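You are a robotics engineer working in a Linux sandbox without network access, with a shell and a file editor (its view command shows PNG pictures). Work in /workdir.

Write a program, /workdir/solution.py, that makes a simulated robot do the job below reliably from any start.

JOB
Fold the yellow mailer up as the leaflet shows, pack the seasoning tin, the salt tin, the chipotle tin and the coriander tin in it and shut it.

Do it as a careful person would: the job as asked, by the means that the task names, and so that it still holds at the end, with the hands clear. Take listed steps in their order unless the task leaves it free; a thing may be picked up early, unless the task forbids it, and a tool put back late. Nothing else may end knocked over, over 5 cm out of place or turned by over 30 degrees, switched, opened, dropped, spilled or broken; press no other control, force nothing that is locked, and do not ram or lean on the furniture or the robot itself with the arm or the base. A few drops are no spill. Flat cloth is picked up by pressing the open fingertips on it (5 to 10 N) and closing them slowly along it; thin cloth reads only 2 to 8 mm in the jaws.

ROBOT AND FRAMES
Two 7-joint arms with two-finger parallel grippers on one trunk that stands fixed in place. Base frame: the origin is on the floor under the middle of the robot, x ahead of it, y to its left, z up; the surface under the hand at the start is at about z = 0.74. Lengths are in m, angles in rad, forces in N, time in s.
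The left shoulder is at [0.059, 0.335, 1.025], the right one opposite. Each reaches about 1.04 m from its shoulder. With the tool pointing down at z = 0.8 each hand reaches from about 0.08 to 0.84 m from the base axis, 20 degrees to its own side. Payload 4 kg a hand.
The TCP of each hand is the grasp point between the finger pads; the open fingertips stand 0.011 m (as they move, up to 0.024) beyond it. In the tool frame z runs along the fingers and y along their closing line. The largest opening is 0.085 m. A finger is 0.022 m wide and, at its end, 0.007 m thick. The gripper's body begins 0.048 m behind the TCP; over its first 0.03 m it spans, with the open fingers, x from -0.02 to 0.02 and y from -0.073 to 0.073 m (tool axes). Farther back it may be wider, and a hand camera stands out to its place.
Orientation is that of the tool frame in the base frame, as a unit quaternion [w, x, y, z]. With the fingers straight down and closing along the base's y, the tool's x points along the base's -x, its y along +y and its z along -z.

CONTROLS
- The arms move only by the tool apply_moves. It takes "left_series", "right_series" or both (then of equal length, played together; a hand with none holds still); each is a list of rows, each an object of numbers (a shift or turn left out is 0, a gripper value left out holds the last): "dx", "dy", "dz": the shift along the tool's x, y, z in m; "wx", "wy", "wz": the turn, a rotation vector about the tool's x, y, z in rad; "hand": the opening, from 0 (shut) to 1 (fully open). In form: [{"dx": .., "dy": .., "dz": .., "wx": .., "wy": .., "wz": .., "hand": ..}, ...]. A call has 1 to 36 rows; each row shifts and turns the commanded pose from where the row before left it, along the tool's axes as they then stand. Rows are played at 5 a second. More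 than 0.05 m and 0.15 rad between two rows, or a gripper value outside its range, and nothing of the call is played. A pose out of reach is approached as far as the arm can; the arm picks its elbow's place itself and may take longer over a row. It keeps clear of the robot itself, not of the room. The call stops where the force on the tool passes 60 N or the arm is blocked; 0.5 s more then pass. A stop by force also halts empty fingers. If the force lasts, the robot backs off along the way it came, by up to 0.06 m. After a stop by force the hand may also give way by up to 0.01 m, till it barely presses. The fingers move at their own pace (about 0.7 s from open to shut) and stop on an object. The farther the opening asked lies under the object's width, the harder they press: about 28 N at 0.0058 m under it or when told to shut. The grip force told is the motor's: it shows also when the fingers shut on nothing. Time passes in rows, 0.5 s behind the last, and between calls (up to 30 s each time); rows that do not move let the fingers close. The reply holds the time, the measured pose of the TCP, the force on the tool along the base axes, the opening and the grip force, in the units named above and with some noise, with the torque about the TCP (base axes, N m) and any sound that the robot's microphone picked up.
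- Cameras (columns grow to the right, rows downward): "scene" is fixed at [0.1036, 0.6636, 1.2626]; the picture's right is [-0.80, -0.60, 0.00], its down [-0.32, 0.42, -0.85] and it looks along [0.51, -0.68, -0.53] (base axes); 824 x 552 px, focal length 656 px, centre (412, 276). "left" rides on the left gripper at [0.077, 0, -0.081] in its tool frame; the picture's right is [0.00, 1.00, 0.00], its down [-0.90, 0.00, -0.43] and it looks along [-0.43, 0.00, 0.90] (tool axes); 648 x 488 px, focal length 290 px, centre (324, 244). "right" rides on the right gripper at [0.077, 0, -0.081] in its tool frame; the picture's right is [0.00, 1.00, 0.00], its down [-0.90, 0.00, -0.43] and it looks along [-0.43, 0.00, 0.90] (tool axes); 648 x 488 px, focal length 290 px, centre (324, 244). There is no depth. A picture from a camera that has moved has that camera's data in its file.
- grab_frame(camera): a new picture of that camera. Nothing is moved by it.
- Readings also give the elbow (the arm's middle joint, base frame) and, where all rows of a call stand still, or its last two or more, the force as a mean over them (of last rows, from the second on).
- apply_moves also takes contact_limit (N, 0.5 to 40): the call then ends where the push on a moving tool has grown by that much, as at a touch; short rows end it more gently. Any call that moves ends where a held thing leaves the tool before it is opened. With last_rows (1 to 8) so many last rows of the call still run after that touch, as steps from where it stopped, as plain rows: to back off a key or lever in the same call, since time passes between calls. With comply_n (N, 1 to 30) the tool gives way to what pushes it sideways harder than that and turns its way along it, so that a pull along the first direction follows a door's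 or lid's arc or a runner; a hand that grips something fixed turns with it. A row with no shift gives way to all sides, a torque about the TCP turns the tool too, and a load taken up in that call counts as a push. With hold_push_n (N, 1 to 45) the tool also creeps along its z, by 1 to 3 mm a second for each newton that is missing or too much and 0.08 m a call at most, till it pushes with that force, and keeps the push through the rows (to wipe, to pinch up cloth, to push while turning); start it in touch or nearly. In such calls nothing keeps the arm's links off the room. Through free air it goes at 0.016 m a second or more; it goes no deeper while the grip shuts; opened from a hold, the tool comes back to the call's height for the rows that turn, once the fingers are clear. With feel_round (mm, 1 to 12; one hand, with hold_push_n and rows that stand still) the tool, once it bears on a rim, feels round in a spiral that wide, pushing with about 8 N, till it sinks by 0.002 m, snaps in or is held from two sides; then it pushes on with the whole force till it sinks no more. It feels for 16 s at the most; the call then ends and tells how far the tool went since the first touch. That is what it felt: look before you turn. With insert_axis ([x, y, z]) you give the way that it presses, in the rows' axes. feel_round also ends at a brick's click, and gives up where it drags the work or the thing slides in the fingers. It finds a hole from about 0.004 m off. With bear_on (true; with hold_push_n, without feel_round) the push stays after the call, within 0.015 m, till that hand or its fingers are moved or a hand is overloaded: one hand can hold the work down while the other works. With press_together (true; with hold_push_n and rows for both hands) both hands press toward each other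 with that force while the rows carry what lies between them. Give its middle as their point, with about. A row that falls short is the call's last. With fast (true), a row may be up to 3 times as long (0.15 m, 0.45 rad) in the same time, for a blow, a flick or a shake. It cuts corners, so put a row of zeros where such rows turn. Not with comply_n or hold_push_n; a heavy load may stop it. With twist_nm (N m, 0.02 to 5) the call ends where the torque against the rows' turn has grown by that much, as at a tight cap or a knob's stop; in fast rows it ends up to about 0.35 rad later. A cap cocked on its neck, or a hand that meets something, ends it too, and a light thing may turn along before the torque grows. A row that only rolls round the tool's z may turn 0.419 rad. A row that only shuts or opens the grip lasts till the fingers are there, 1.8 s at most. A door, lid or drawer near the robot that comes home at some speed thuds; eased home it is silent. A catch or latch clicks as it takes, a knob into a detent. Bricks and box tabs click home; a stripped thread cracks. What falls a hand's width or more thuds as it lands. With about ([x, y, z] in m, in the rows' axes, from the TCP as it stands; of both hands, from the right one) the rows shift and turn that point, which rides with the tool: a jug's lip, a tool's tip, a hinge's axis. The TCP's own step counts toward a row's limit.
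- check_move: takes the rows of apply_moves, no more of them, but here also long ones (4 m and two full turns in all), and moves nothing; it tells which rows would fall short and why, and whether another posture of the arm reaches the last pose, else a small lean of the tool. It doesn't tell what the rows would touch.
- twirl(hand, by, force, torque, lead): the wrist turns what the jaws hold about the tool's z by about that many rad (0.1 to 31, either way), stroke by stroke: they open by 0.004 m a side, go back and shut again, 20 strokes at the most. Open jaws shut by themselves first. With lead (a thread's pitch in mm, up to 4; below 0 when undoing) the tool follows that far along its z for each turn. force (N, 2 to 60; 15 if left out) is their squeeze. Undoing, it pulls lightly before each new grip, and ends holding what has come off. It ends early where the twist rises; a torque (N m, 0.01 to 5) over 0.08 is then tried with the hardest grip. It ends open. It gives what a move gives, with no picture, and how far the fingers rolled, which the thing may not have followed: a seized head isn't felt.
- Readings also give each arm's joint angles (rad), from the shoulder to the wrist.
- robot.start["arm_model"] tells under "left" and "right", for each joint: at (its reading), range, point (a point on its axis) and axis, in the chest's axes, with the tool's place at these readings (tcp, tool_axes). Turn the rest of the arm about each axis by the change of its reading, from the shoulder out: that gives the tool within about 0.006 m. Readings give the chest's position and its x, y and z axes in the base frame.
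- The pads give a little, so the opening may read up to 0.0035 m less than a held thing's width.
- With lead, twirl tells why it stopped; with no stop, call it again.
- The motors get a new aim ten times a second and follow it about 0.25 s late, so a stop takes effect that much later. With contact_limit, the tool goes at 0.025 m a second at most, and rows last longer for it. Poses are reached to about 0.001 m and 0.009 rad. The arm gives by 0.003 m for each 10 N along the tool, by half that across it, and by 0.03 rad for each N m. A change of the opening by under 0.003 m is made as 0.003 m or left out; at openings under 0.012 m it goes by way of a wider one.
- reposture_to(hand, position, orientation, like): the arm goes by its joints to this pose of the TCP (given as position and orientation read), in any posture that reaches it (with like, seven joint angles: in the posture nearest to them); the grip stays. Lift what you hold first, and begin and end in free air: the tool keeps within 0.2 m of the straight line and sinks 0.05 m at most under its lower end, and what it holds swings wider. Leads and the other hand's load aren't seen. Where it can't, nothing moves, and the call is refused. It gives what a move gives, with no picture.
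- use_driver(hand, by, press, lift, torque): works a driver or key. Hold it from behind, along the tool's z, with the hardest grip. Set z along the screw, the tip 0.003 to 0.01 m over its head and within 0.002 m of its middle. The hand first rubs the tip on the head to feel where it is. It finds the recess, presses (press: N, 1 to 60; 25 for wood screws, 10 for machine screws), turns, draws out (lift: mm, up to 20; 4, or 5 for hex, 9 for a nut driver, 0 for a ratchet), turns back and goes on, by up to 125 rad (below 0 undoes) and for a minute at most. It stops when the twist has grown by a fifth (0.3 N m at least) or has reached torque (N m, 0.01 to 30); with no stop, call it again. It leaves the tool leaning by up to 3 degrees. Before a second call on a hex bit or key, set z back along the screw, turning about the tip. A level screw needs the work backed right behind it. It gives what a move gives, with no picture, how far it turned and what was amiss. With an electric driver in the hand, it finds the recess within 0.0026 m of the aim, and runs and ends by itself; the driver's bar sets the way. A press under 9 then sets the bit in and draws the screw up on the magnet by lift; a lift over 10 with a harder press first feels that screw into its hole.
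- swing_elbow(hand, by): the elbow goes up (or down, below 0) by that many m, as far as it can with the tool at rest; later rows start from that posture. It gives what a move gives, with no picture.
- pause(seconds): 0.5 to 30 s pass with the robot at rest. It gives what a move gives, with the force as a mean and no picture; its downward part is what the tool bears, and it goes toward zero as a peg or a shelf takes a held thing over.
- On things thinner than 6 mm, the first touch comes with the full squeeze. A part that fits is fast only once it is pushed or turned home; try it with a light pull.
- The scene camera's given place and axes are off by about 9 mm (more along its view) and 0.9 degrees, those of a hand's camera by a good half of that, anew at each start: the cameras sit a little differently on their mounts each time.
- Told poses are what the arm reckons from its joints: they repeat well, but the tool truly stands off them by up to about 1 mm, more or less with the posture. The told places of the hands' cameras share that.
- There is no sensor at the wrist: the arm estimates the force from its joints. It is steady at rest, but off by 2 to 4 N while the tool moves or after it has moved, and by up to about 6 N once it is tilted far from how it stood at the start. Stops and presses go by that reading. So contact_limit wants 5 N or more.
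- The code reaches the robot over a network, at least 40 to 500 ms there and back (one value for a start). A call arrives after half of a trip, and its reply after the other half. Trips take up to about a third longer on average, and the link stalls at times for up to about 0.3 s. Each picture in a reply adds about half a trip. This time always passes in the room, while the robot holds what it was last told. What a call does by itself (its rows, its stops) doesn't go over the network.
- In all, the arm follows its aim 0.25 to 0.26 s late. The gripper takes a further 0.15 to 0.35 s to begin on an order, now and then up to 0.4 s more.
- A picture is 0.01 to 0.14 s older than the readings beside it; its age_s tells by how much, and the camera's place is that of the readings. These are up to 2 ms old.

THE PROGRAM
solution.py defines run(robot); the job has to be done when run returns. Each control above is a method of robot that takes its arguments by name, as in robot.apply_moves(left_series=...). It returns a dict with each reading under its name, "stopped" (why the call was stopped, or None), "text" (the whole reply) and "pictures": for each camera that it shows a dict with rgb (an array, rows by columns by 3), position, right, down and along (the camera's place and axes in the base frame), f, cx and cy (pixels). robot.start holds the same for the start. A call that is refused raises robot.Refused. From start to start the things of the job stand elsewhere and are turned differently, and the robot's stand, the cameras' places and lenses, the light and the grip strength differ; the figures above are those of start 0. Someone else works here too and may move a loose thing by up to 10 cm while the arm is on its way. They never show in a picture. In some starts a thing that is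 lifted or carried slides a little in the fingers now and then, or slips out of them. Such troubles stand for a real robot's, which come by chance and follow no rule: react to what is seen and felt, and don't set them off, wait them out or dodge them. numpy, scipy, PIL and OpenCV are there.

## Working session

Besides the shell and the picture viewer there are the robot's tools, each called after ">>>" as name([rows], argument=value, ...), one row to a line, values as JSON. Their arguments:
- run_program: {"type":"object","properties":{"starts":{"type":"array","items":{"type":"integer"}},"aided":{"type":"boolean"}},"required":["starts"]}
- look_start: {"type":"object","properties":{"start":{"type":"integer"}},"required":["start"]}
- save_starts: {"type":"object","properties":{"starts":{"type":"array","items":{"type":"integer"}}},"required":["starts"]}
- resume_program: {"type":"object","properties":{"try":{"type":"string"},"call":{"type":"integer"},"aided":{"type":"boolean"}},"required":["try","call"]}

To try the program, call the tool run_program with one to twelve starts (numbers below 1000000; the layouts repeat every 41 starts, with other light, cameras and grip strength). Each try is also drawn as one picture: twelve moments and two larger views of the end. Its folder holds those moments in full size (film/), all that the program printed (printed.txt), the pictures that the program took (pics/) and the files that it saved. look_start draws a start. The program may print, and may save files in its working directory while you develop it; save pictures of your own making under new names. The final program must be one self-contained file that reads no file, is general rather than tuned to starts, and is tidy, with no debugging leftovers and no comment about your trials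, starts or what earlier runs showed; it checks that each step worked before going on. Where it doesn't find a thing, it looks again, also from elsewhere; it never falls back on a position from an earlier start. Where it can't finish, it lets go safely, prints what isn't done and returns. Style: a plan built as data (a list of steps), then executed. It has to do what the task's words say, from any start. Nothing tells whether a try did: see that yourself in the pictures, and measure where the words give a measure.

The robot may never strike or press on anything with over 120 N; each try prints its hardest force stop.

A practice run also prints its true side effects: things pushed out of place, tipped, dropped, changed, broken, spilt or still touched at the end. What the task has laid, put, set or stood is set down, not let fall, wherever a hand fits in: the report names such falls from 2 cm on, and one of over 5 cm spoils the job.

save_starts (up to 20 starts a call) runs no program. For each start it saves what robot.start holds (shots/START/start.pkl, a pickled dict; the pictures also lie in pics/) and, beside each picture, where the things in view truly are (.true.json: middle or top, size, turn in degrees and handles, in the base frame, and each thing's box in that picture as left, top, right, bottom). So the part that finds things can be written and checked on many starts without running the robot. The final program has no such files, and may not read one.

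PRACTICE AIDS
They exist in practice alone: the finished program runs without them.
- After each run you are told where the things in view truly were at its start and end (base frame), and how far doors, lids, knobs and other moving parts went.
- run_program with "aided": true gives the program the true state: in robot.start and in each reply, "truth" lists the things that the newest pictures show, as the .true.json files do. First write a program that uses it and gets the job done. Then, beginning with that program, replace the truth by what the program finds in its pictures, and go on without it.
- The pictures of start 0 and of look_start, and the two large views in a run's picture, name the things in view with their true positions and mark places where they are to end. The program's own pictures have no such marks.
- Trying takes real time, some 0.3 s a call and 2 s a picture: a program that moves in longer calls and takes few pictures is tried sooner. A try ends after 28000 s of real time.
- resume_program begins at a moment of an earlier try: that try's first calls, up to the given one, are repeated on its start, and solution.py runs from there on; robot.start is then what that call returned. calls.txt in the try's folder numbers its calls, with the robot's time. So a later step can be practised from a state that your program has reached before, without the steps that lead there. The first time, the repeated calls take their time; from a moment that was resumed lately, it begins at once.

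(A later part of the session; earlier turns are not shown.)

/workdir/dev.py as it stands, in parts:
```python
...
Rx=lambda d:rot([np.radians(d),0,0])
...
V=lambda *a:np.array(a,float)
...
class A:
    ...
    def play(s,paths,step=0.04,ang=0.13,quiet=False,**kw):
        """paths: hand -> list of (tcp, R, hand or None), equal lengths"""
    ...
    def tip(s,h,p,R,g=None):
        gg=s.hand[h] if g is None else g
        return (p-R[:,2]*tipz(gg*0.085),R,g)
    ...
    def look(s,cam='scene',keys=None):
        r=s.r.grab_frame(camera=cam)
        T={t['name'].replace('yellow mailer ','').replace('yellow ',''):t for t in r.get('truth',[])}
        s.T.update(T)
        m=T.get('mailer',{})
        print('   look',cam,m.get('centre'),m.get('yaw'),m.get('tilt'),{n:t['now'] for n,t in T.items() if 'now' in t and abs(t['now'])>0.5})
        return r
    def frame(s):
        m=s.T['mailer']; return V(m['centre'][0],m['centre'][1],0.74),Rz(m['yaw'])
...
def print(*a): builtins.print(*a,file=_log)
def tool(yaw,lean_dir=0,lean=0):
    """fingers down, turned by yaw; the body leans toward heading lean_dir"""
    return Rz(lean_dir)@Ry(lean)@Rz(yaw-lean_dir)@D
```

```bash
cd /workdir && ls && cat dev.py && cat solution.py
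```

```text
L
__pycache__
dev.py
g2.py
geo.py
mont.py
pics
runs
shots
solution.py
start0
summ.py
import numpy as np, json
from scipy.spatial.transform import Rotation as Ro
def R_of(q): return Ro.from_quat([q[1],q[2],q[3],q[0]]).as_matrix()
def rot(v): return Ro.from_rotvec(v).as_matrix()
Rx=lambda d:rot([np.radians(d),0,0])
Ry=lambda d:rot([0,np.radians(d),0])
Rz=lambda d:rot([0,0,np.radians(d)])
D=np.diag([-1.,1,-1])
V=lambda *a:np.array(a,float)
def tipz(gap):
    y=0.037-(0.0854-gap)/2
    return 0.011+np.sqrt(0.0575**2-y*y)-0.044
class A:
    def __init__(s,robot):
        s.r=robot; s.last=robot.start
        if 'left_position' not in s.last: s.last=robot.pause(seconds=0.5)
        s.cmd={h:s.pose(h) for h in ('left','right')}
        s.hand={h:round(s.last[h+'_finger_gap']/0.085,2) for h in ('left','right')}
        s.T={}
    def pose(s,h): return np.array(s.last[h+'_position']),R_of(s.last[h+'_orientation'])
    def sync(s,h): s.cmd[h]=s.pose(h)
    def play(s,paths,step=0.04,ang=0.13,quiet=False,**kw):
        """paths: hand -> list of (tcp, R, hand or None), equal lengths"""
        hs=list(paths); n=len(paths[hs[0]]); rows={h:[] for h in hs}
        cur={h:s.cmd[h] for h in hs}
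        for k in range(n):
            m=1
            for h in hs:
                p,R,g=paths[h][k]; p0,R0=cur[h]
                m=max(m,np.ceil(np.linalg.norm(p-p0)/step-1e-6),np.ceil(np.linalg.norm(Ro.from_matrix(R0.T@R).as_rotvec())/ang-1e-6))
            m=int(m)
            for h in hs:
                p,R,g=paths[h][k]; p0,R0=cur[h]; w=Ro.from_matrix(R0.T@R).as_rotvec()/m; Rc=R0
                for i in range(m):
                    d=Rc.T@(p-p0)/m
                    row=dict(dx=d[0],dy=d[1],dz=d[2],wx=w[0],wy=w[1],wz=w[2])
                    if g is not None: row['hand']=s.hand[h]+(g-s.hand[h])*(i+1)/m if kw.get('ramp') else g
                    rows[h].append({a:float(b) for a,b in row.items()}); Rc=Rc@rot(w)
                if g is not None: s.hand[h]=g
                cur[h]=(p,R)
        kw.pop('ramp',None)
        N=len(rows[hs[0]])
        for i in range(0,N,36):
            s.last=s.r.apply_moves(**{h+'_series':rows[h][i:i+36] for h in hs},**kw)
            if s.last['stopped'] or 'out of reach' in s.last['text']:
                for h in hs: s.sync(h)
                break
        else:
            s.cmd.update(cur)
        if 'hold_push_n' in kw:
            for h in hs: s.sync(h)
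        if not quiet: s.show(hs)
        if 'out of reach' in s.last['text']: raise RuntimeError('reach')
        return s.last['stopped']
    def show(s,hs=('left','right')):
        L=s.last; extra=[l for l in L['text'].split('\n') if not l.startswith(('left_','right_','chest','time')) and 'joints allow' not in l and 'stops so far' not in l]
        print(f"t={L['time']:.1f}",' | '.join(f"{h[0]} p={np.round(s.pose(h)[0]*1000,1)} err={np.round((s.pose(h)[0]-s.cmd[h][0])*1000,1)} F={L[h+'_force']} gap={L[h+'_finger_gap']}" for h in hs),extra or '')
    def go(s,h,p,R,g=None,**kw): return s.play({h:[(p,R,g)]},**kw)
    def tip(s,h,p,R,g=None):
        gg=s.hand[h] if g is None else g
        return (p-R[:,2]*tipz(gg*0.085),R,g)
    def grip(s,h,g): return s.play({h:[(*s.cmd[h],g)]})
    def look(s,cam='scene',keys=None):
        r=s.r.grab_frame(camera=cam)
        T={t['name'].replace('yellow mailer ','').replace('yellow ',''):t for t in r.get('truth',[])}
        s.T.update(T)
        m=T.get('mailer',{})
        print('   look',cam,m.get('centre'),m.get('yaw'),m.get('tilt'),{n:t['now'] for n,t in T.items() if 'now' in t and abs(t['now'])>0.5})
        return r
    def frame(s):
        m=s.T['mailer']; return V(m['centre'][0],m['centre'][1],0.74),Rz(m['yaw'])
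import builtins
_log=open('log.txt','w',buffering=1)
def print(*a): builtins.print(*a,file=_log)
def tool(yaw,lean_dir=0,lean=0):
    """fingers down, turned by yaw; the body leans toward heading lean_dir"""
    return Rz(lean_dir)@Ry(lean)@Rz(yaw-lean_dir)@D
import sys; sys.path.insert(0,'/workdir')
from dev import *
def run(robot):
    a=A(robot)
    a.look('scene')
    o,M=a.frame()
    P=lambda x,y,z:o+M@V(x,y,z)/1000
    RL=M@tool(90,110,42)
    a.play({'right':[a.tip('right',P(-30,-110,60),M@tool(0),0.6)]},quiet=True)
    a.play({'left':[a.tip('left',P(-30,22,80),RL,0)]},quiet=True)
    a.play({'left':[a.tip('left',P(-30,22,-6),RL)]},step=0.01)
    def arc(t,L=55,lean=5,dz=0):
        t=np.radians(t); R=M@tool(0,270,lean)
        return a.tip('right',P(-30,-51.4-L*np.cos(t),dz+L*np.sin(t))+M@Rx(lean)@V(0,25.5,0)/1000,R)
    def push(t,L=45,lean=35):
        t=np.radians(t); l=np.radians(lean)
        c=V(-51.4,1.4)+L*V(-np.cos(t),np.sin(t))+1.4*V(-np.sin(t),-np.cos(t))
        n=V(np.sin(t),np.cos(t)); e=V(np.cos(l),np.sin(l))
        c=c-6.5*e*np.clip(n@e*4,-1,1)
        return a.tip('right',P(-30,c[0],c[1]),M@tool(0,270,lean),0)
    a.play({'right':[arc(0,66)]},step=0.01,quiet=True)
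    a.play({'right':[arc(0,46)]},step=0.003)
    a.play({'right':[arc(t,46) for t in (5,10,15)]},step=0.004)
    a.look('right')
    a.play({'right':[arc(t,46) for t in (20,25,35,45,55,65)]},step=0.004)
    a.look('right')
    a.play({'right':[arc(65,70),arc(40,90)]},step=0.02,quiet=True)
    a.play({'right':[push(40,90),push(8,80)]},step=0.02,quiet=True)
    a.look('right')
    for top,back,w in ((120,45,0),(120,45,15),(140,55,0),(155,60,0),(170,70,0),(178,70,0)):
        a.play({'right':[push(t) for t in np.linspace(12 if top==120 and not w else back-10,top,12)]})
        if w: robot.pause(seconds=w)
        a.look('right')
        a.play({'right':[push(t) for t in np.linspace(top,back,8)]},quiet=True)
        a.look('right')
    a.look('scene')
```

View /workdir/start0/pics/000_scene.png

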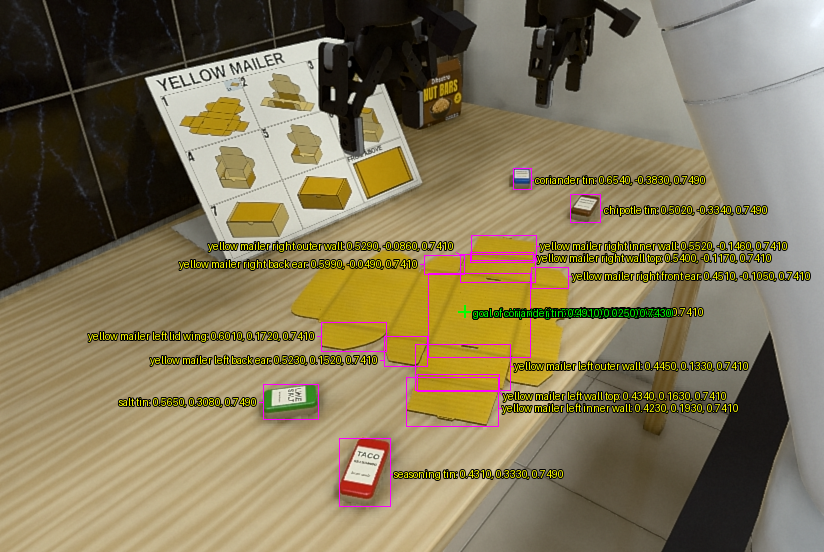

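```bash
cd /workdir && ls pics runs runs/019 runs/019/pics | head -80 && cat geo.py && cat summ.py && python summ.py
```

```text
pics:
leaf.png
m.png
m0.png
m1.png
m2.png
rect.png

runs:
003_start0
004_start0
005_start0
006_start0
007_start0
008_start0
009_start0
010_start0
011_start0
012_start0
013_start0
014_start0
015_start0
016_start0
017_start0
018_start0
019_start0
import json,glob,pickle,numpy as np, collections, cv2
acc=collections.defaultdict(list)
def add(T):
    m=T['yellow mailer']; c=np.array(m['centre']); 
    ys=[]
    a=np.radians(m['yaw']); R=np.array([[np.cos(a),-np.sin(a),0],[np.sin(a),np.cos(a),0],[0,0,1]])
    for n,t in T.items():
        if 'pivot' in t:
            acc[n].append(np.r_[R.T@(np.array(t['pivot'])-c),R.T@(np.array(t['centre'])-c),R.T@(np.array(t.get('handles',[t['centre']])[0])-c)])
        if 'top' in t: acc[n].append(R.T@(np.array(t['top'])-c))
for s in range(30):
    T={}
    for c in ('scene','left','right'):
        for t in json.load(open(f'shots/{s}/pics/000_{c}.true.json'))['things']: T[t['name']]=t
    add(T)
for n,v in sorted(acc.items()): print(n,len(v),np.round(np.mean(v,0)*1000,1))
# rectified
import os
def rect(png,c,yaw,z=0.743,S=3000,X=(-.23,.23),Y=(-.13,.29)):
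    j=json.load(open(png[:-4]+'.json')); im=cv2.imread(png)
    u,v=np.meshgrid(np.arange(X[0],X[1],1/S),np.arange(Y[1],Y[0],-1/S))
    a=np.radians(yaw)
    P=np.stack([c[0]+u*np.cos(a)-v*np.sin(a),c[1]+u*np.sin(a)+v*np.cos(a),u*0+z],-1)-j['position']
    d=P@j['along']
    mx=(j['cx']+j['f']*(P@j['right'])/d-0.5).astype('f4'); my=(j['cy']+j['f']*(P@j['down'])/d-0.5).astype('f4')
    o=cv2.remap(im,mx,my,cv2.INTER_CUBIC)
    for x in np.arange(-.22,.221,.02):
        px=int((x-X[0])*S); cv2.line(o,(px,0),(px,o.shape[0]),(255,80,0),1); cv2.putText(o,str(round(x*1000)),(px+2,12),0,.4,(0,0,0))
    for y in np.arange(-.12,.281,.02):
        py=int((Y[1]-y)*S); cv2.line(o,(0,py),(o.shape[1],py),(255,80,0),1); cv2.putText(o,str(round(y*1000)),(2,py-2),0,.4,(0,0,0))
    return o
cv2.imwrite('pics/rect.png',rect('runs/003_start0/pics/009_left.png',(0.487,0.023),-69.3))
import json,glob,pickle,numpy as np
for s in range(30):
    T={}
    for c in ('scene','left','right'):
        for t in json.load(open(f'shots/{s}/pics/000_{c}.true.json'))['things']: T[t['name']]=t
    m=T['yellow mailer']
    print(s,m['centre'],m['size'],m['yaw'],T.get('yellow mailer inside',{}).get('size'),'|',[ (n[:5],t['centre'][:2],t['size'],t['yaw']) for n,t in T.items() if 'mailer' not in n])
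print(sorted(T))
0 [0.487, 0.023, 0.741] [0.176, 0.103, 0.003] -69.0 [0.132, 0.076] | [('seaso', [0.431, 0.333], [0.034, 0.07, 0.018], -157.0), ('salt ', [0.565, 0.308], [0.032, 0.06, 0.018], 136.0), ('chipo', [0.502, -0.334], [0.034, 0.07, 0.018], -171.0), ('coria', [0.654, -0.383], [0.032, 0.06, 0.018], -150.0)]
1 [0.418, -0.128, 0.741] [0.176, 0.103, 0.003] -72.0 [0.132, 0.076] | [('seaso', [0.628, 0.095], [0.034, 0.07, 0.018], -106.0), ('salt ', [0.424, 0.151], [0.032, 0.06, 0.018], -144.0), ('chipo', [0.404, -0.397], [0.034, 0.07, 0.018], 105.0), ('coria', [0.541, -0.418], [0.032, 0.06, 0.018], 114.0)]
2 [0.41, -0.113, 0.741] [0.176, 0.103, 0.003] -114.0 [0.132, 0.076] | [('seaso', [0.591, 0.117], [0.034, 0.07, 0.018], -10.0), ('salt ', [0.607, 0.02], [0.032, 0.06, 0.018], -146.0), ('chipo', [0.459, -0.425], [0.034, 0.07, 0.018], 79.0), ('coria', [0.597, -0.368], [0.032, 0.06, 0.018], -147.0)]
3 [0.487, -0.006, 0.741] [0.176, 0.103, 0.003] -162.0 [0.132, 0.076] | [('seaso', [0.629, 0.193], [0.034, 0.07, 0.018], 115.0), ('salt ', [0.52, 0.314], [0.032, 0.06, 0.018], -158.0), ('chipo', [0.598, -0.332], [0.034, 0.07, 0.018], -165.0), ('coria', [0.367, -0.251], [0.032, 0.06, 0.018], 46.0)]
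4 [0.323, 0.076, 0.741] [0.176, 0.103, 0.003] -101.0 [0.132, 0.076] | [('seaso', [0.401, 0.327], [0.034, 0.07, 0.018], 63.0), ('salt ', [0.527, 0.253], [0.032, 0.06, 0.018], -177.0), ('chipo', [0.326, -0.233], [0.034, 0.07, 0.018], 168.0), ('coria', [0.52, -0.125], [0.032, 0.06, 0.018], -82.0), ('leafl', [0.716, 0.084], [0.42, 0.193, 0.265], -97.0)]
5 [0.459, 0.107, 0.741] [0.176, 0.103, 0.003] 42.0 [0.132, 0.076] | [('seaso', [0.562, 0.385], [0.034, 0.07, 0.018], 27.0), ('salt ', [0.654, 0.295], [0.032, 0.06, 0.018], -79.0), ('chipo', [0.632, -0.076], [0.034, 0.07, 0.018], -115.0), ('coria', [0.623, -0.232], [0.032, 0.06, 0.018], 80.0)]
6 [0.559, 0.0, 0.741] [0.176, 0.103, 0.003] 178.0 [0.132, 0.076] | [('seaso', [0.461, 0.31], [0.034, 0.07, 0.018], -59.0), ('salt ', [0.562, 0.187], [0.032, 0.06, 0.018], -41.0), ('chipo', [0.419, -0.258], [0.034, 0.07, 0.018], -89.0), ('coria', [0.573, -0.34], [0.032, 0.06, 0.018], 158.0)]
7 [0.505, -0.003, 0.741] [0.176, 0.103, 0.003] 150.0 [0.132, 0.076] | [('seaso', [0.341, 0.206], [0.034, 0.07, 0.018], -101.0), ('salt ', [0.516, 0.265], [0.032, 0.06, 0.018], -66.0), ('chipo', [0.617, -0.321], [0.034, 0.07, 0.018], 114.0), ('coria', [0.618, -0.219], [0.032, 0.06, 0.018], 155.0)]
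8 [0.535, -0.083, 0.741] [0.176, 0.103, 0.003] 116.0 [0.132, 0.076] | [('seaso', [0.814, 0.284], [0.034, 0.07, 0.018], 123.0), ('salt ', [0.531, 0.213], [0.032, 0.06, 0.018], 97.0), ('chipo', [0.494, -0.323], [0.034, 0.07, 0.018], -141.0), ('coria', [0.668, -0.367], [0.032, 0.06, 0.018], -134.0)]
9 [0.535, -0.05, 0.741] [0.176, 0.103, 0.003] -27.0 [0.132, 0.076] | [('seaso', [0.478, 0.291], [0.034, 0.07, 0.018], 118.0), ('salt ', [0.587, 0.275], [0.032, 0.06, 0.018], 63.0), ('chipo', [0.349, -0.459], [0.034, 0.07, 0.018], -110.0), ('coria', [0.547, -0.231], [0.032, 0.06, 0.018], 165.0)]
10 [0.626, 0.114, 0.741] [0.176, 0.103, 0.003] -128.0 [0.132, 0.076] | [('seaso', [0.488, 0.383], [0.034, 0.07, 0.018], 15.0), ('salt ', [0.456, 0.207], [0.032, 0.06, 0.018], -34.0), ('chipo', [0.506, -0.355], [0.034, 0.07, 0.018], -4.0), ('coria', [0.565, -0.162], [0.032, 0.06, 0.018], 19.0)]
11 [0.376, 0.036, 0.741] [0.176, 0.103, 0.003] -41.0 [0.132, 0.076] | [('seaso', [0.325, 0.393], [0.034, 0.07, 0.018], 85.0), ('salt ', [0.299, 0.287], [0.032, 0.06, 0.018], -135.0), ('chipo', [0.323, -0.211], [0.034, 0.07, 0.018], 7.0), ('coria', [0.478, -0.184], [0.032, 0.06, 0.018], 120.0), ('leafl', [0.749, 0.115], [0.42, 0.193, 0.265], -103.0)]
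12 [0.474, -0.022, 0.741] [0.176, 0.103, 0.003] -111.0 [0.132, 0.076] | [('seaso', [0.468, 0.314], [0.034, 0.07, 0.018], 89.0), ('salt ', [0.697, 0.222], [0.032, 0.06, 0.018], 81.0), ('chipo', [0.478, -0.342], [0.034, 0.07, 0.018], 44.0), ('coria', [0.649, -0.257], [0.032, 0.06, 0.018], 52.0)]
13 [0.526, -0.062, 0.741] [0.176, 0.103, 0.003] -45.0 [0.132, 0.076] | [('seaso', [0.487, 0.344], [0.034, 0.07, 0.018], -60.0), ('salt ', [0.694, 0.291], [0.032, 0.06, 0.018], -67.0), ('chipo', [0.658, -0.295], [0.034, 0.07, 0.018], 121.0), ('coria', [0.445, -0.335], [0.032, 0.06, 0.018], 159.0)]
14 [0.314, -0.078, 0.741] [0.176, 0.103, 0.003] -71.0 [0.132, 0.076] | [('seaso', [0.395, 0.183], [0.034, 0.07, 0.018], 174.0), ('salt ', [0.463, 0.331], [0.032, 0.06, 0.018], 85.0), ('chipo', [0.515, -0.384], [0.034, 0.07, 0.018], 77.0), ('coria', [0.509, -0.219], [0.032, 0.06, 0.018], -64.0)]
15 [0.457, -0.112, 0.741] [0.176, 0.103, 0.003] 85.0 [0.132, 0.076] | [('seaso', [0.509, 0.321], [0.034, 0.07, 0.018], 91.0), ('salt ', [0.419, 0.197], [0.032, 0.06, 0.018], 27.0), ('chipo', [0.633, -0.293], [0.034, 0.07, 0.018], 87.0), ('coria', [0.411, -0.378], [0.032, 0.06, 0.018], -169.0)]
16 [0.431, -0.007, 0.741] [0.176, 0.103, 0.003] 37.0 [0.132, 0.076] | [('seaso', [0.498, 0.289], [0.034, 0.07, 0.018], 78.0), ('salt ', [0.573, 0.274], [0.032, 0.06, 0.018], -7.0), ('chipo', [0.249, -0.219], [0.034, 0.07, 0.018], 175.0), ('coria', [0.47, -0.218], [0.032, 0.06, 0.018], -105.0), ('leafl', [0.747, 0.058], [0.42, 0.193, 0.265], -81.0)]
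17 [0.424, -0.107, 0.741] [0.176, 0.103, 0.003] 24.0 [0.132, 0.076] | [('seaso', [0.549, 0.186], [0.034, 0.07, 0.018], -76.0), ('salt ', [0.305, 0.216], [0.032, 0.06, 0.018], 165.0), ('chipo', [0.44, -0.391], [0.034, 0.07, 0.018], -106.0), ('coria', [0.331, -0.369], [0.032, 0.06, 0.018], 173.0)]
18 [0.409, -0.079, 0.741] [0.176, 0.103, 0.003] -76.0 [0.132, 0.076] | [('seaso', [0.445, 0.267], [0.034, 0.07, 0.018], 112.0), ('salt ', [0.61, 0.122], [0.032, 0.06, 0.018], -163.0), ('chipo', [0.467, -0.474], [0.034, 0.07, 0.018], 69.0), ('coria', [0.462, -0.378], [0.032, 0.06, 0.018], -2.0)]
19 [0.494, -0.017, 0.741] [0.176, 0.103, 0.003] -61.0 [0.132, 0.076] | [('seaso', [0.452, 0.285], [0.034, 0.07, 0.018], 43.0), ('salt ', [0.595, 0.338], [0.032, 0.06, 0.018], 34.0), ('chipo', [0.484, -0.326], [0.034, 0.07, 0.018], 108.0), ('coria', [0.579, -0.361], [0.032, 0.06, 0.018], 82.0)]
20 [0.586, 0.011, 0.741] [0.176, 0.103, 0.003] 101.0 [0.132, 0.076] | [('seaso', [0.597, 0.325], [0.034, 0.07, 0.018], -58.0), ('salt ', [0.412, 0.268], [0.032, 0.06, 0.018], -78.0), ('chipo', [0.562, -0.282], [0.034, 0.07, 0.018], 17.0), ('coria', [0.764, -0.225], [0.032, 0.06, 0.018], 71.0)]
21 [0.379, 0.004, 0.741] [0.176, 0.103, 0.003] -96.0 [0.132, 0.076] | [('seaso', [0.28, 0.157], [0.034, 0.07, 0.018], -41.0), ('salt ', [0.543, 0.194], [0.032, 0.06, 0.018], -37.0), ('chipo', [0.502, -0.298], [0.034, 0.07, 0.018], -99.0), ('coria', [0.563, -0.432], [0.032, 0.06, 0.018], 160.0)]
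22 [0.435, -0.095, 0.741] [0.176, 0.103, 0.003] -101.0 [0.132, 0.076] | [('seaso', [0.468, 0.294], [0.034, 0.07, 0.018], -104.0), ('salt ', [0.642, 0.161], [0.032, 0.06, 0.018], -12.0), ('chipo', [0.672, -0.3], [0.034, 0.07, 0.018], -146.0), ('coria', [0.717, -0.379], [0.032, 0.06, 0.018], 99.0)]
23 [0.314, 0.012, 0.741] [0.176, 0.103, 0.003] -95.0 [0.132, 0.076] | [('seaso', [0.468, 0.323], [0.034, 0.07, 0.018], -138.0), ('salt ', [0.526, 0.196], [0.032, 0.06, 0.018], 35.0), ('chipo', [0.639, -0.26], [0.034, 0.07, 0.018], 162.0), ('coria', [0.406, -0.202], [0.032, 0.06, 0.018], 122.0), ('leafl', [0.751, 0.053], [0.42, 0.193, 0.265], -94.0)]
24 [0.469, -0.079, 0.741] [0.176, 0.103, 0.003] 69.0 [0.132, 0.076] | [('seaso', [0.293, 0.283], [0.034, 0.07, 0.018], 101.0), ('salt ', [0.469, 0.238], [0.032, 0.06, 0.018], -176.0), ('chipo', [0.331, -0.404], [0.034, 0.07, 0.018], 129.0), ('coria', [0.25, -0.268], [0.032, 0.06, 0.018], 126.0)]
25 [0.549, 0.027, 0.741] [0.176, 0.103, 0.003] 132.0 [0.132, 0.076] | [('seaso', [0.417, 0.324], [0.034, 0.07, 0.018], -44.0), ('salt ', [0.525, 0.327], [0.032, 0.06, 0.018], -84.0), ('chipo', [0.572, -0.332], [0.034, 0.07, 0.018], -150.0), ('coria', [0.515, -0.236], [0.032, 0.06, 0.018], 0.0)]
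26 [0.518, 0.083, 0.741] [0.176, 0.103, 0.003] -87.0 [0.132, 0.076] | [('seaso', [0.416, 0.342], [0.034, 0.07, 0.018], 99.0), ('salt ', [0.644, 0.263], [0.032, 0.06, 0.018], -93.0), ('chipo', [0.44, -0.275], [0.034, 0.07, 0.018], -35.0), ('coria', [0.564, -0.298], [0.032, 0.06, 0.018], 169.0)]
27 [0.475, -0.144, 0.741] [0.176, 0.103, 0.003] -109.0 [0.132, 0.076] | [('seaso', [0.412, 0.164], [0.034, 0.07, 0.018], -41.0), ('salt ', [0.665, 0.001], [0.032, 0.06, 0.018], -46.0), ('chipo', [0.579, -0.366], [0.034, 0.07, 0.018], 98.0), ('coria', [0.487, -0.391], [0.032, 0.06, 0.018], -78.0)]
28 [0.443, -0.142, 0.741] [0.176, 0.103, 0.003] 137.0 [0.132, 0.076] | [('seaso', [0.466, 0.176], [0.034, 0.07, 0.018], 62.0), ('salt ', [0.586, 0.263], [0.032, 0.06, 0.018], -29.0), ('chipo', [0.429, -0.419], [0.034, 0.07, 0.018], -32.0), ('coria', [0.51, -0.332], [0.032, 0.06, 0.018], -132.0)]
29 [0.464, 0.014, 0.741] [0.176, 0.103, 0.003] -109.0 [0.132, 0.076] | [('seaso', [0.616, 0.315], [0.034, 0.07, 0.018], -35.0), ('salt ', [0.709, 0.343], [0.032, 0.06, 0.018], 148.0), ('chipo', [0.483, -0.267], [0.034, 0.07, 0.018], 17.0), ('coria', [0.63, -0.232], [0.032, 0.06, 0.018], -157.0)]
['chipotle tin', 'coriander tin', 'salt tin', 'seasoning tin', 'yellow mailer', 'yellow mailer inside', 'yellow mailer left back ear', 'yellow mailer left front ear', 'yellow mailer left inner wall', 'yellow mailer left outer wall', 'yellow mailer left wall top', 'yellow mailer right back ear', 'yellow mailer right inner wall', 'yellow mailer right lid wing', 'yellow mailer right outer wall', 'yellow mailer right wall top']ls: cannot access 'runs/019': No such file or directory
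ls: cannot access 'runs/019/pics': No such file or directory
```

View /workdir/pics/leaf.png

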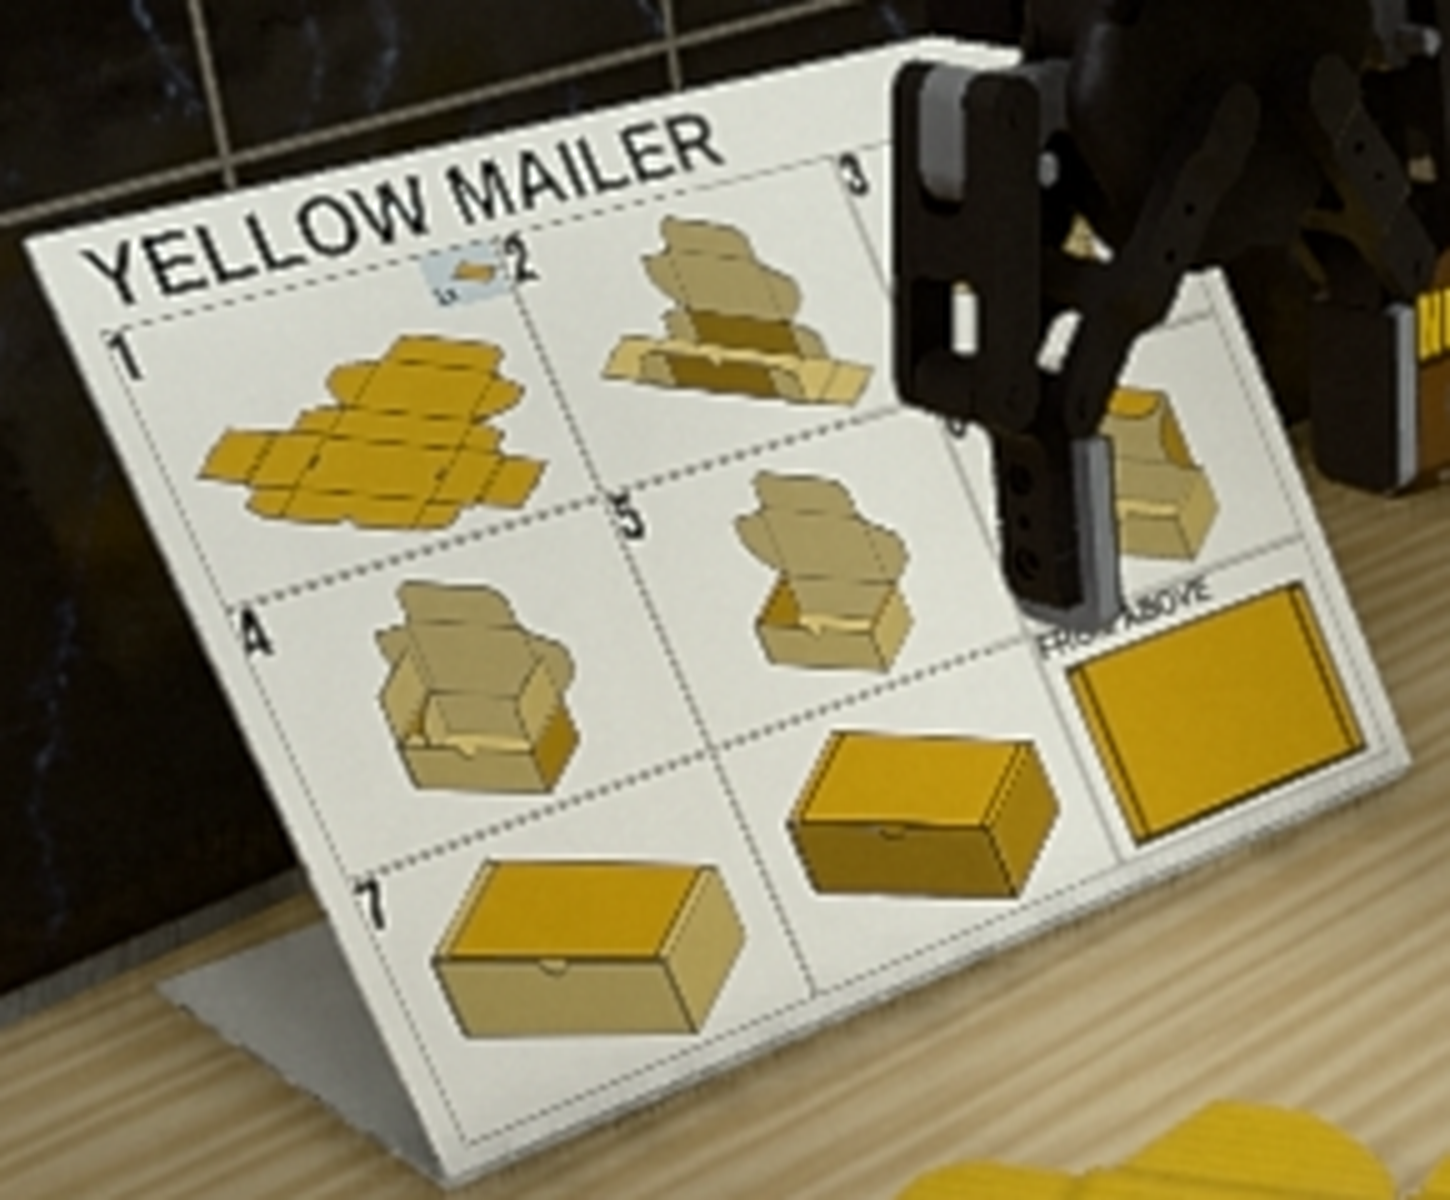

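View /workdir/pics/rect.png

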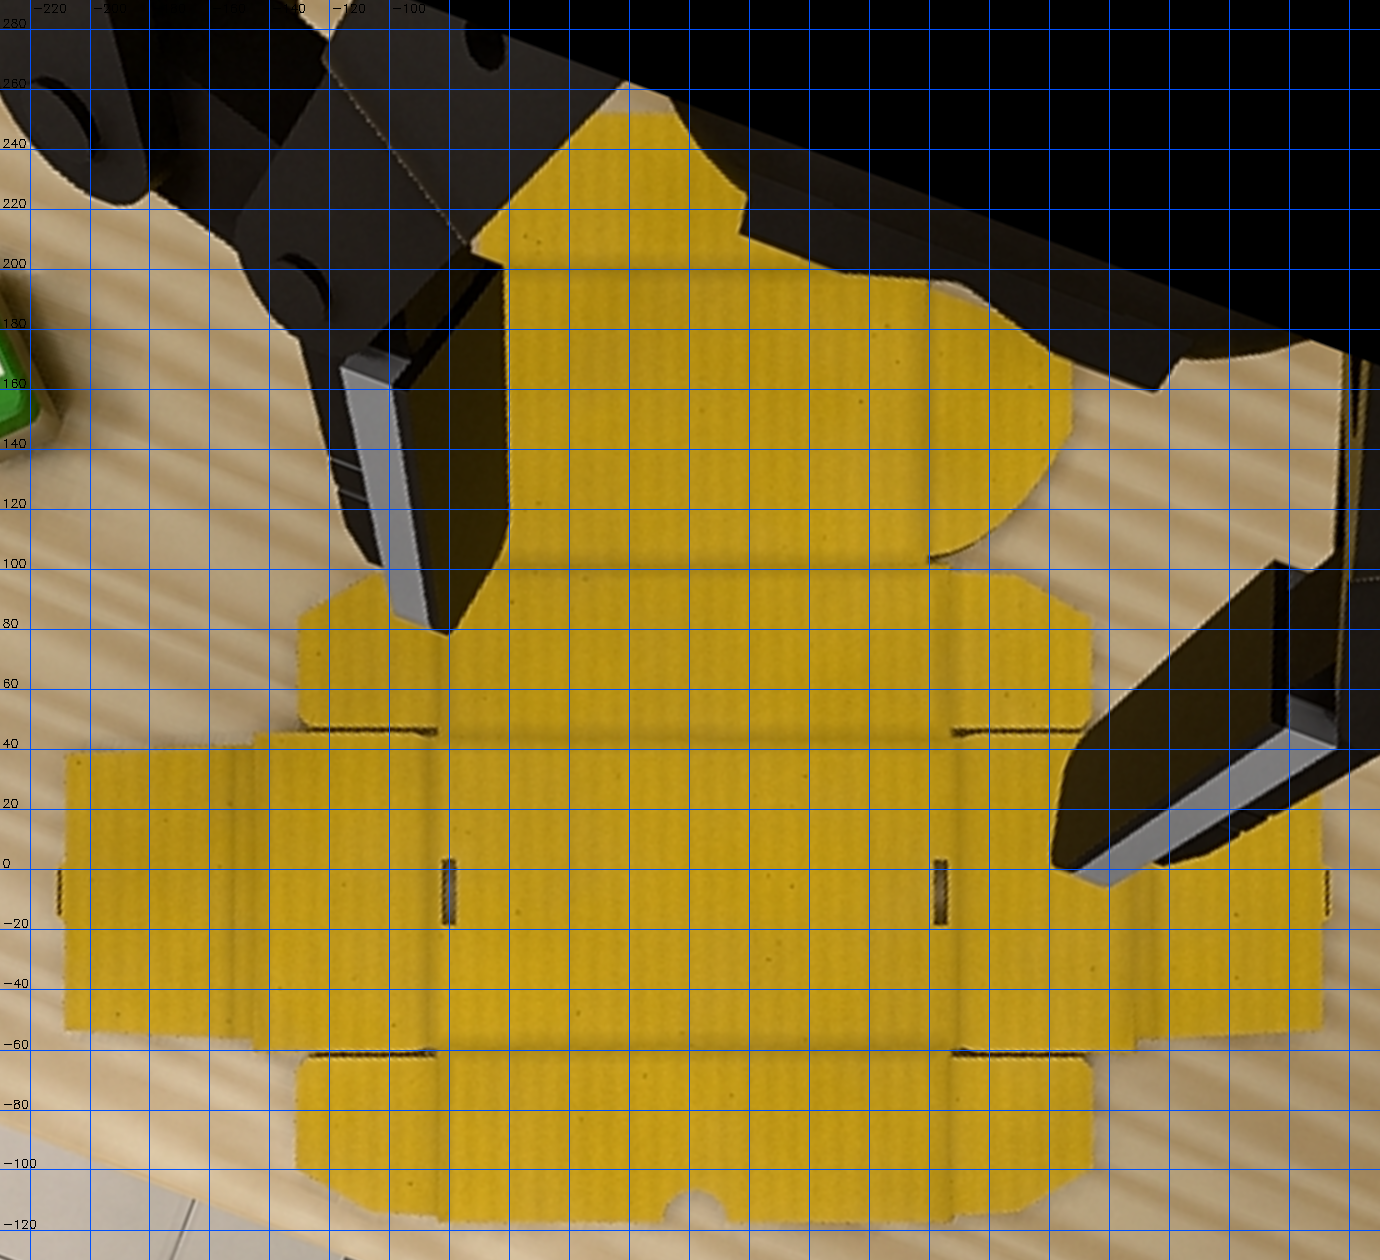

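```bash
cd /workdir && cat > solution.py <<'EOF'
import sys; sys.path.insert(0,'/workdir')
from dev import *
def run(robot):
    a=A(robot)
    a.look('scene')
    o,M=a.frame()
    P=lambda x,y,z:o+M@V(x,y,z)/1000
    RL=M@tool(90,110,42)
    a.play({'right':[a.tip('right',P(-20,-125,60),M@tool(0),0)]},quiet=True)
    a.play({'left':[a.tip('left',P(-20,-25,80),RL,0)]},quiet=True)
    a.play({'left':[a.tip('left',P(-20,-25,-8),RL)]},step=0.01)
    def arc(t,L=55,lean=-5,dz=-2):
        t=np.radians(t); R=M@tool(0,270,lean)
        return a.tip('right',P(-20,-51.4-L*np.cos(t),dz+L*np.sin(t))+M@Rx(lean)@V(0,-6.5,0)/1000,R)
    def push(t,L=45,lean=35):
        t=np.radians(t); l=np.radians(lean)
        c=V(-51.4,1.4)+L*V(-np.cos(t),np.sin(t))+1.4*V(-np.sin(t),-np.cos(t))
        n=V(np.sin(t),np.cos(t)); e=V(np.cos(l),np.sin(l))
        c=c-6.5*e*np.clip(n@e*4,-1,1)
        return a.tip('right',P(-20,c[0],c[1]),M@tool(0,270,lean),0)
    for lean,dz,L in ((-5,-2,52),(-5,-2,49),(-5,-1,52),(-5,-3,49),(0,-2,52),(0,-2,49),(-10,-2,50),(-5,-2,46),(-5,-2,50)):
        print('TEST',lean,dz,L)
        a.play({'right':[arc(0,64,lean,6),arc(0,64,lean,dz)]},step=0.01)
        a.play({'right':[arc(0,L,lean,dz)]},step=0.003)
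        a.play({'right':[arc(t,L,lean,dz) for t in (3,6,9,12)]},step=0.004)
        a.look('right')
        if (lean,dz,L)!=(-5,-2,50): a.play({'right':[arc(12,66,lean,dz)]},step=0.01,quiet=True)
    a.play({'right':[arc(t,50) for t in (20,25,35,45)]},step=0.004)
    a.look('right')
    a.play({'right':[arc(45,70),arc(30,90)]},step=0.02,quiet=True)
    a.play({'left':[a.tip('left',P(-20,-25,10),RL),a.tip('left',P(-20,30,10),RL),a.tip('left',P(-20,30,-8),RL)]},step=0.02)
    a.play({'right':[push(30,90),push(5,80)]},step=0.02,quiet=True)
    a.look('right')
    for top,back,w in ((120,45,0),(120,45,15),(140,55,0),(155,60,0),(170,70,0),(178,70,0)):
        a.play({'right':[push(t) for t in np.linspace(8 if top==120 and not w else back-10,top,12)]})
        if w: robot.pause(seconds=w)
        a.look('right')
        a.play({'right':[push(t) for t in np.linspace(top,back,8)]},quiet=True)
        a.look('right')
    a.look('scene')
EOF
```

```text
(no output)
```

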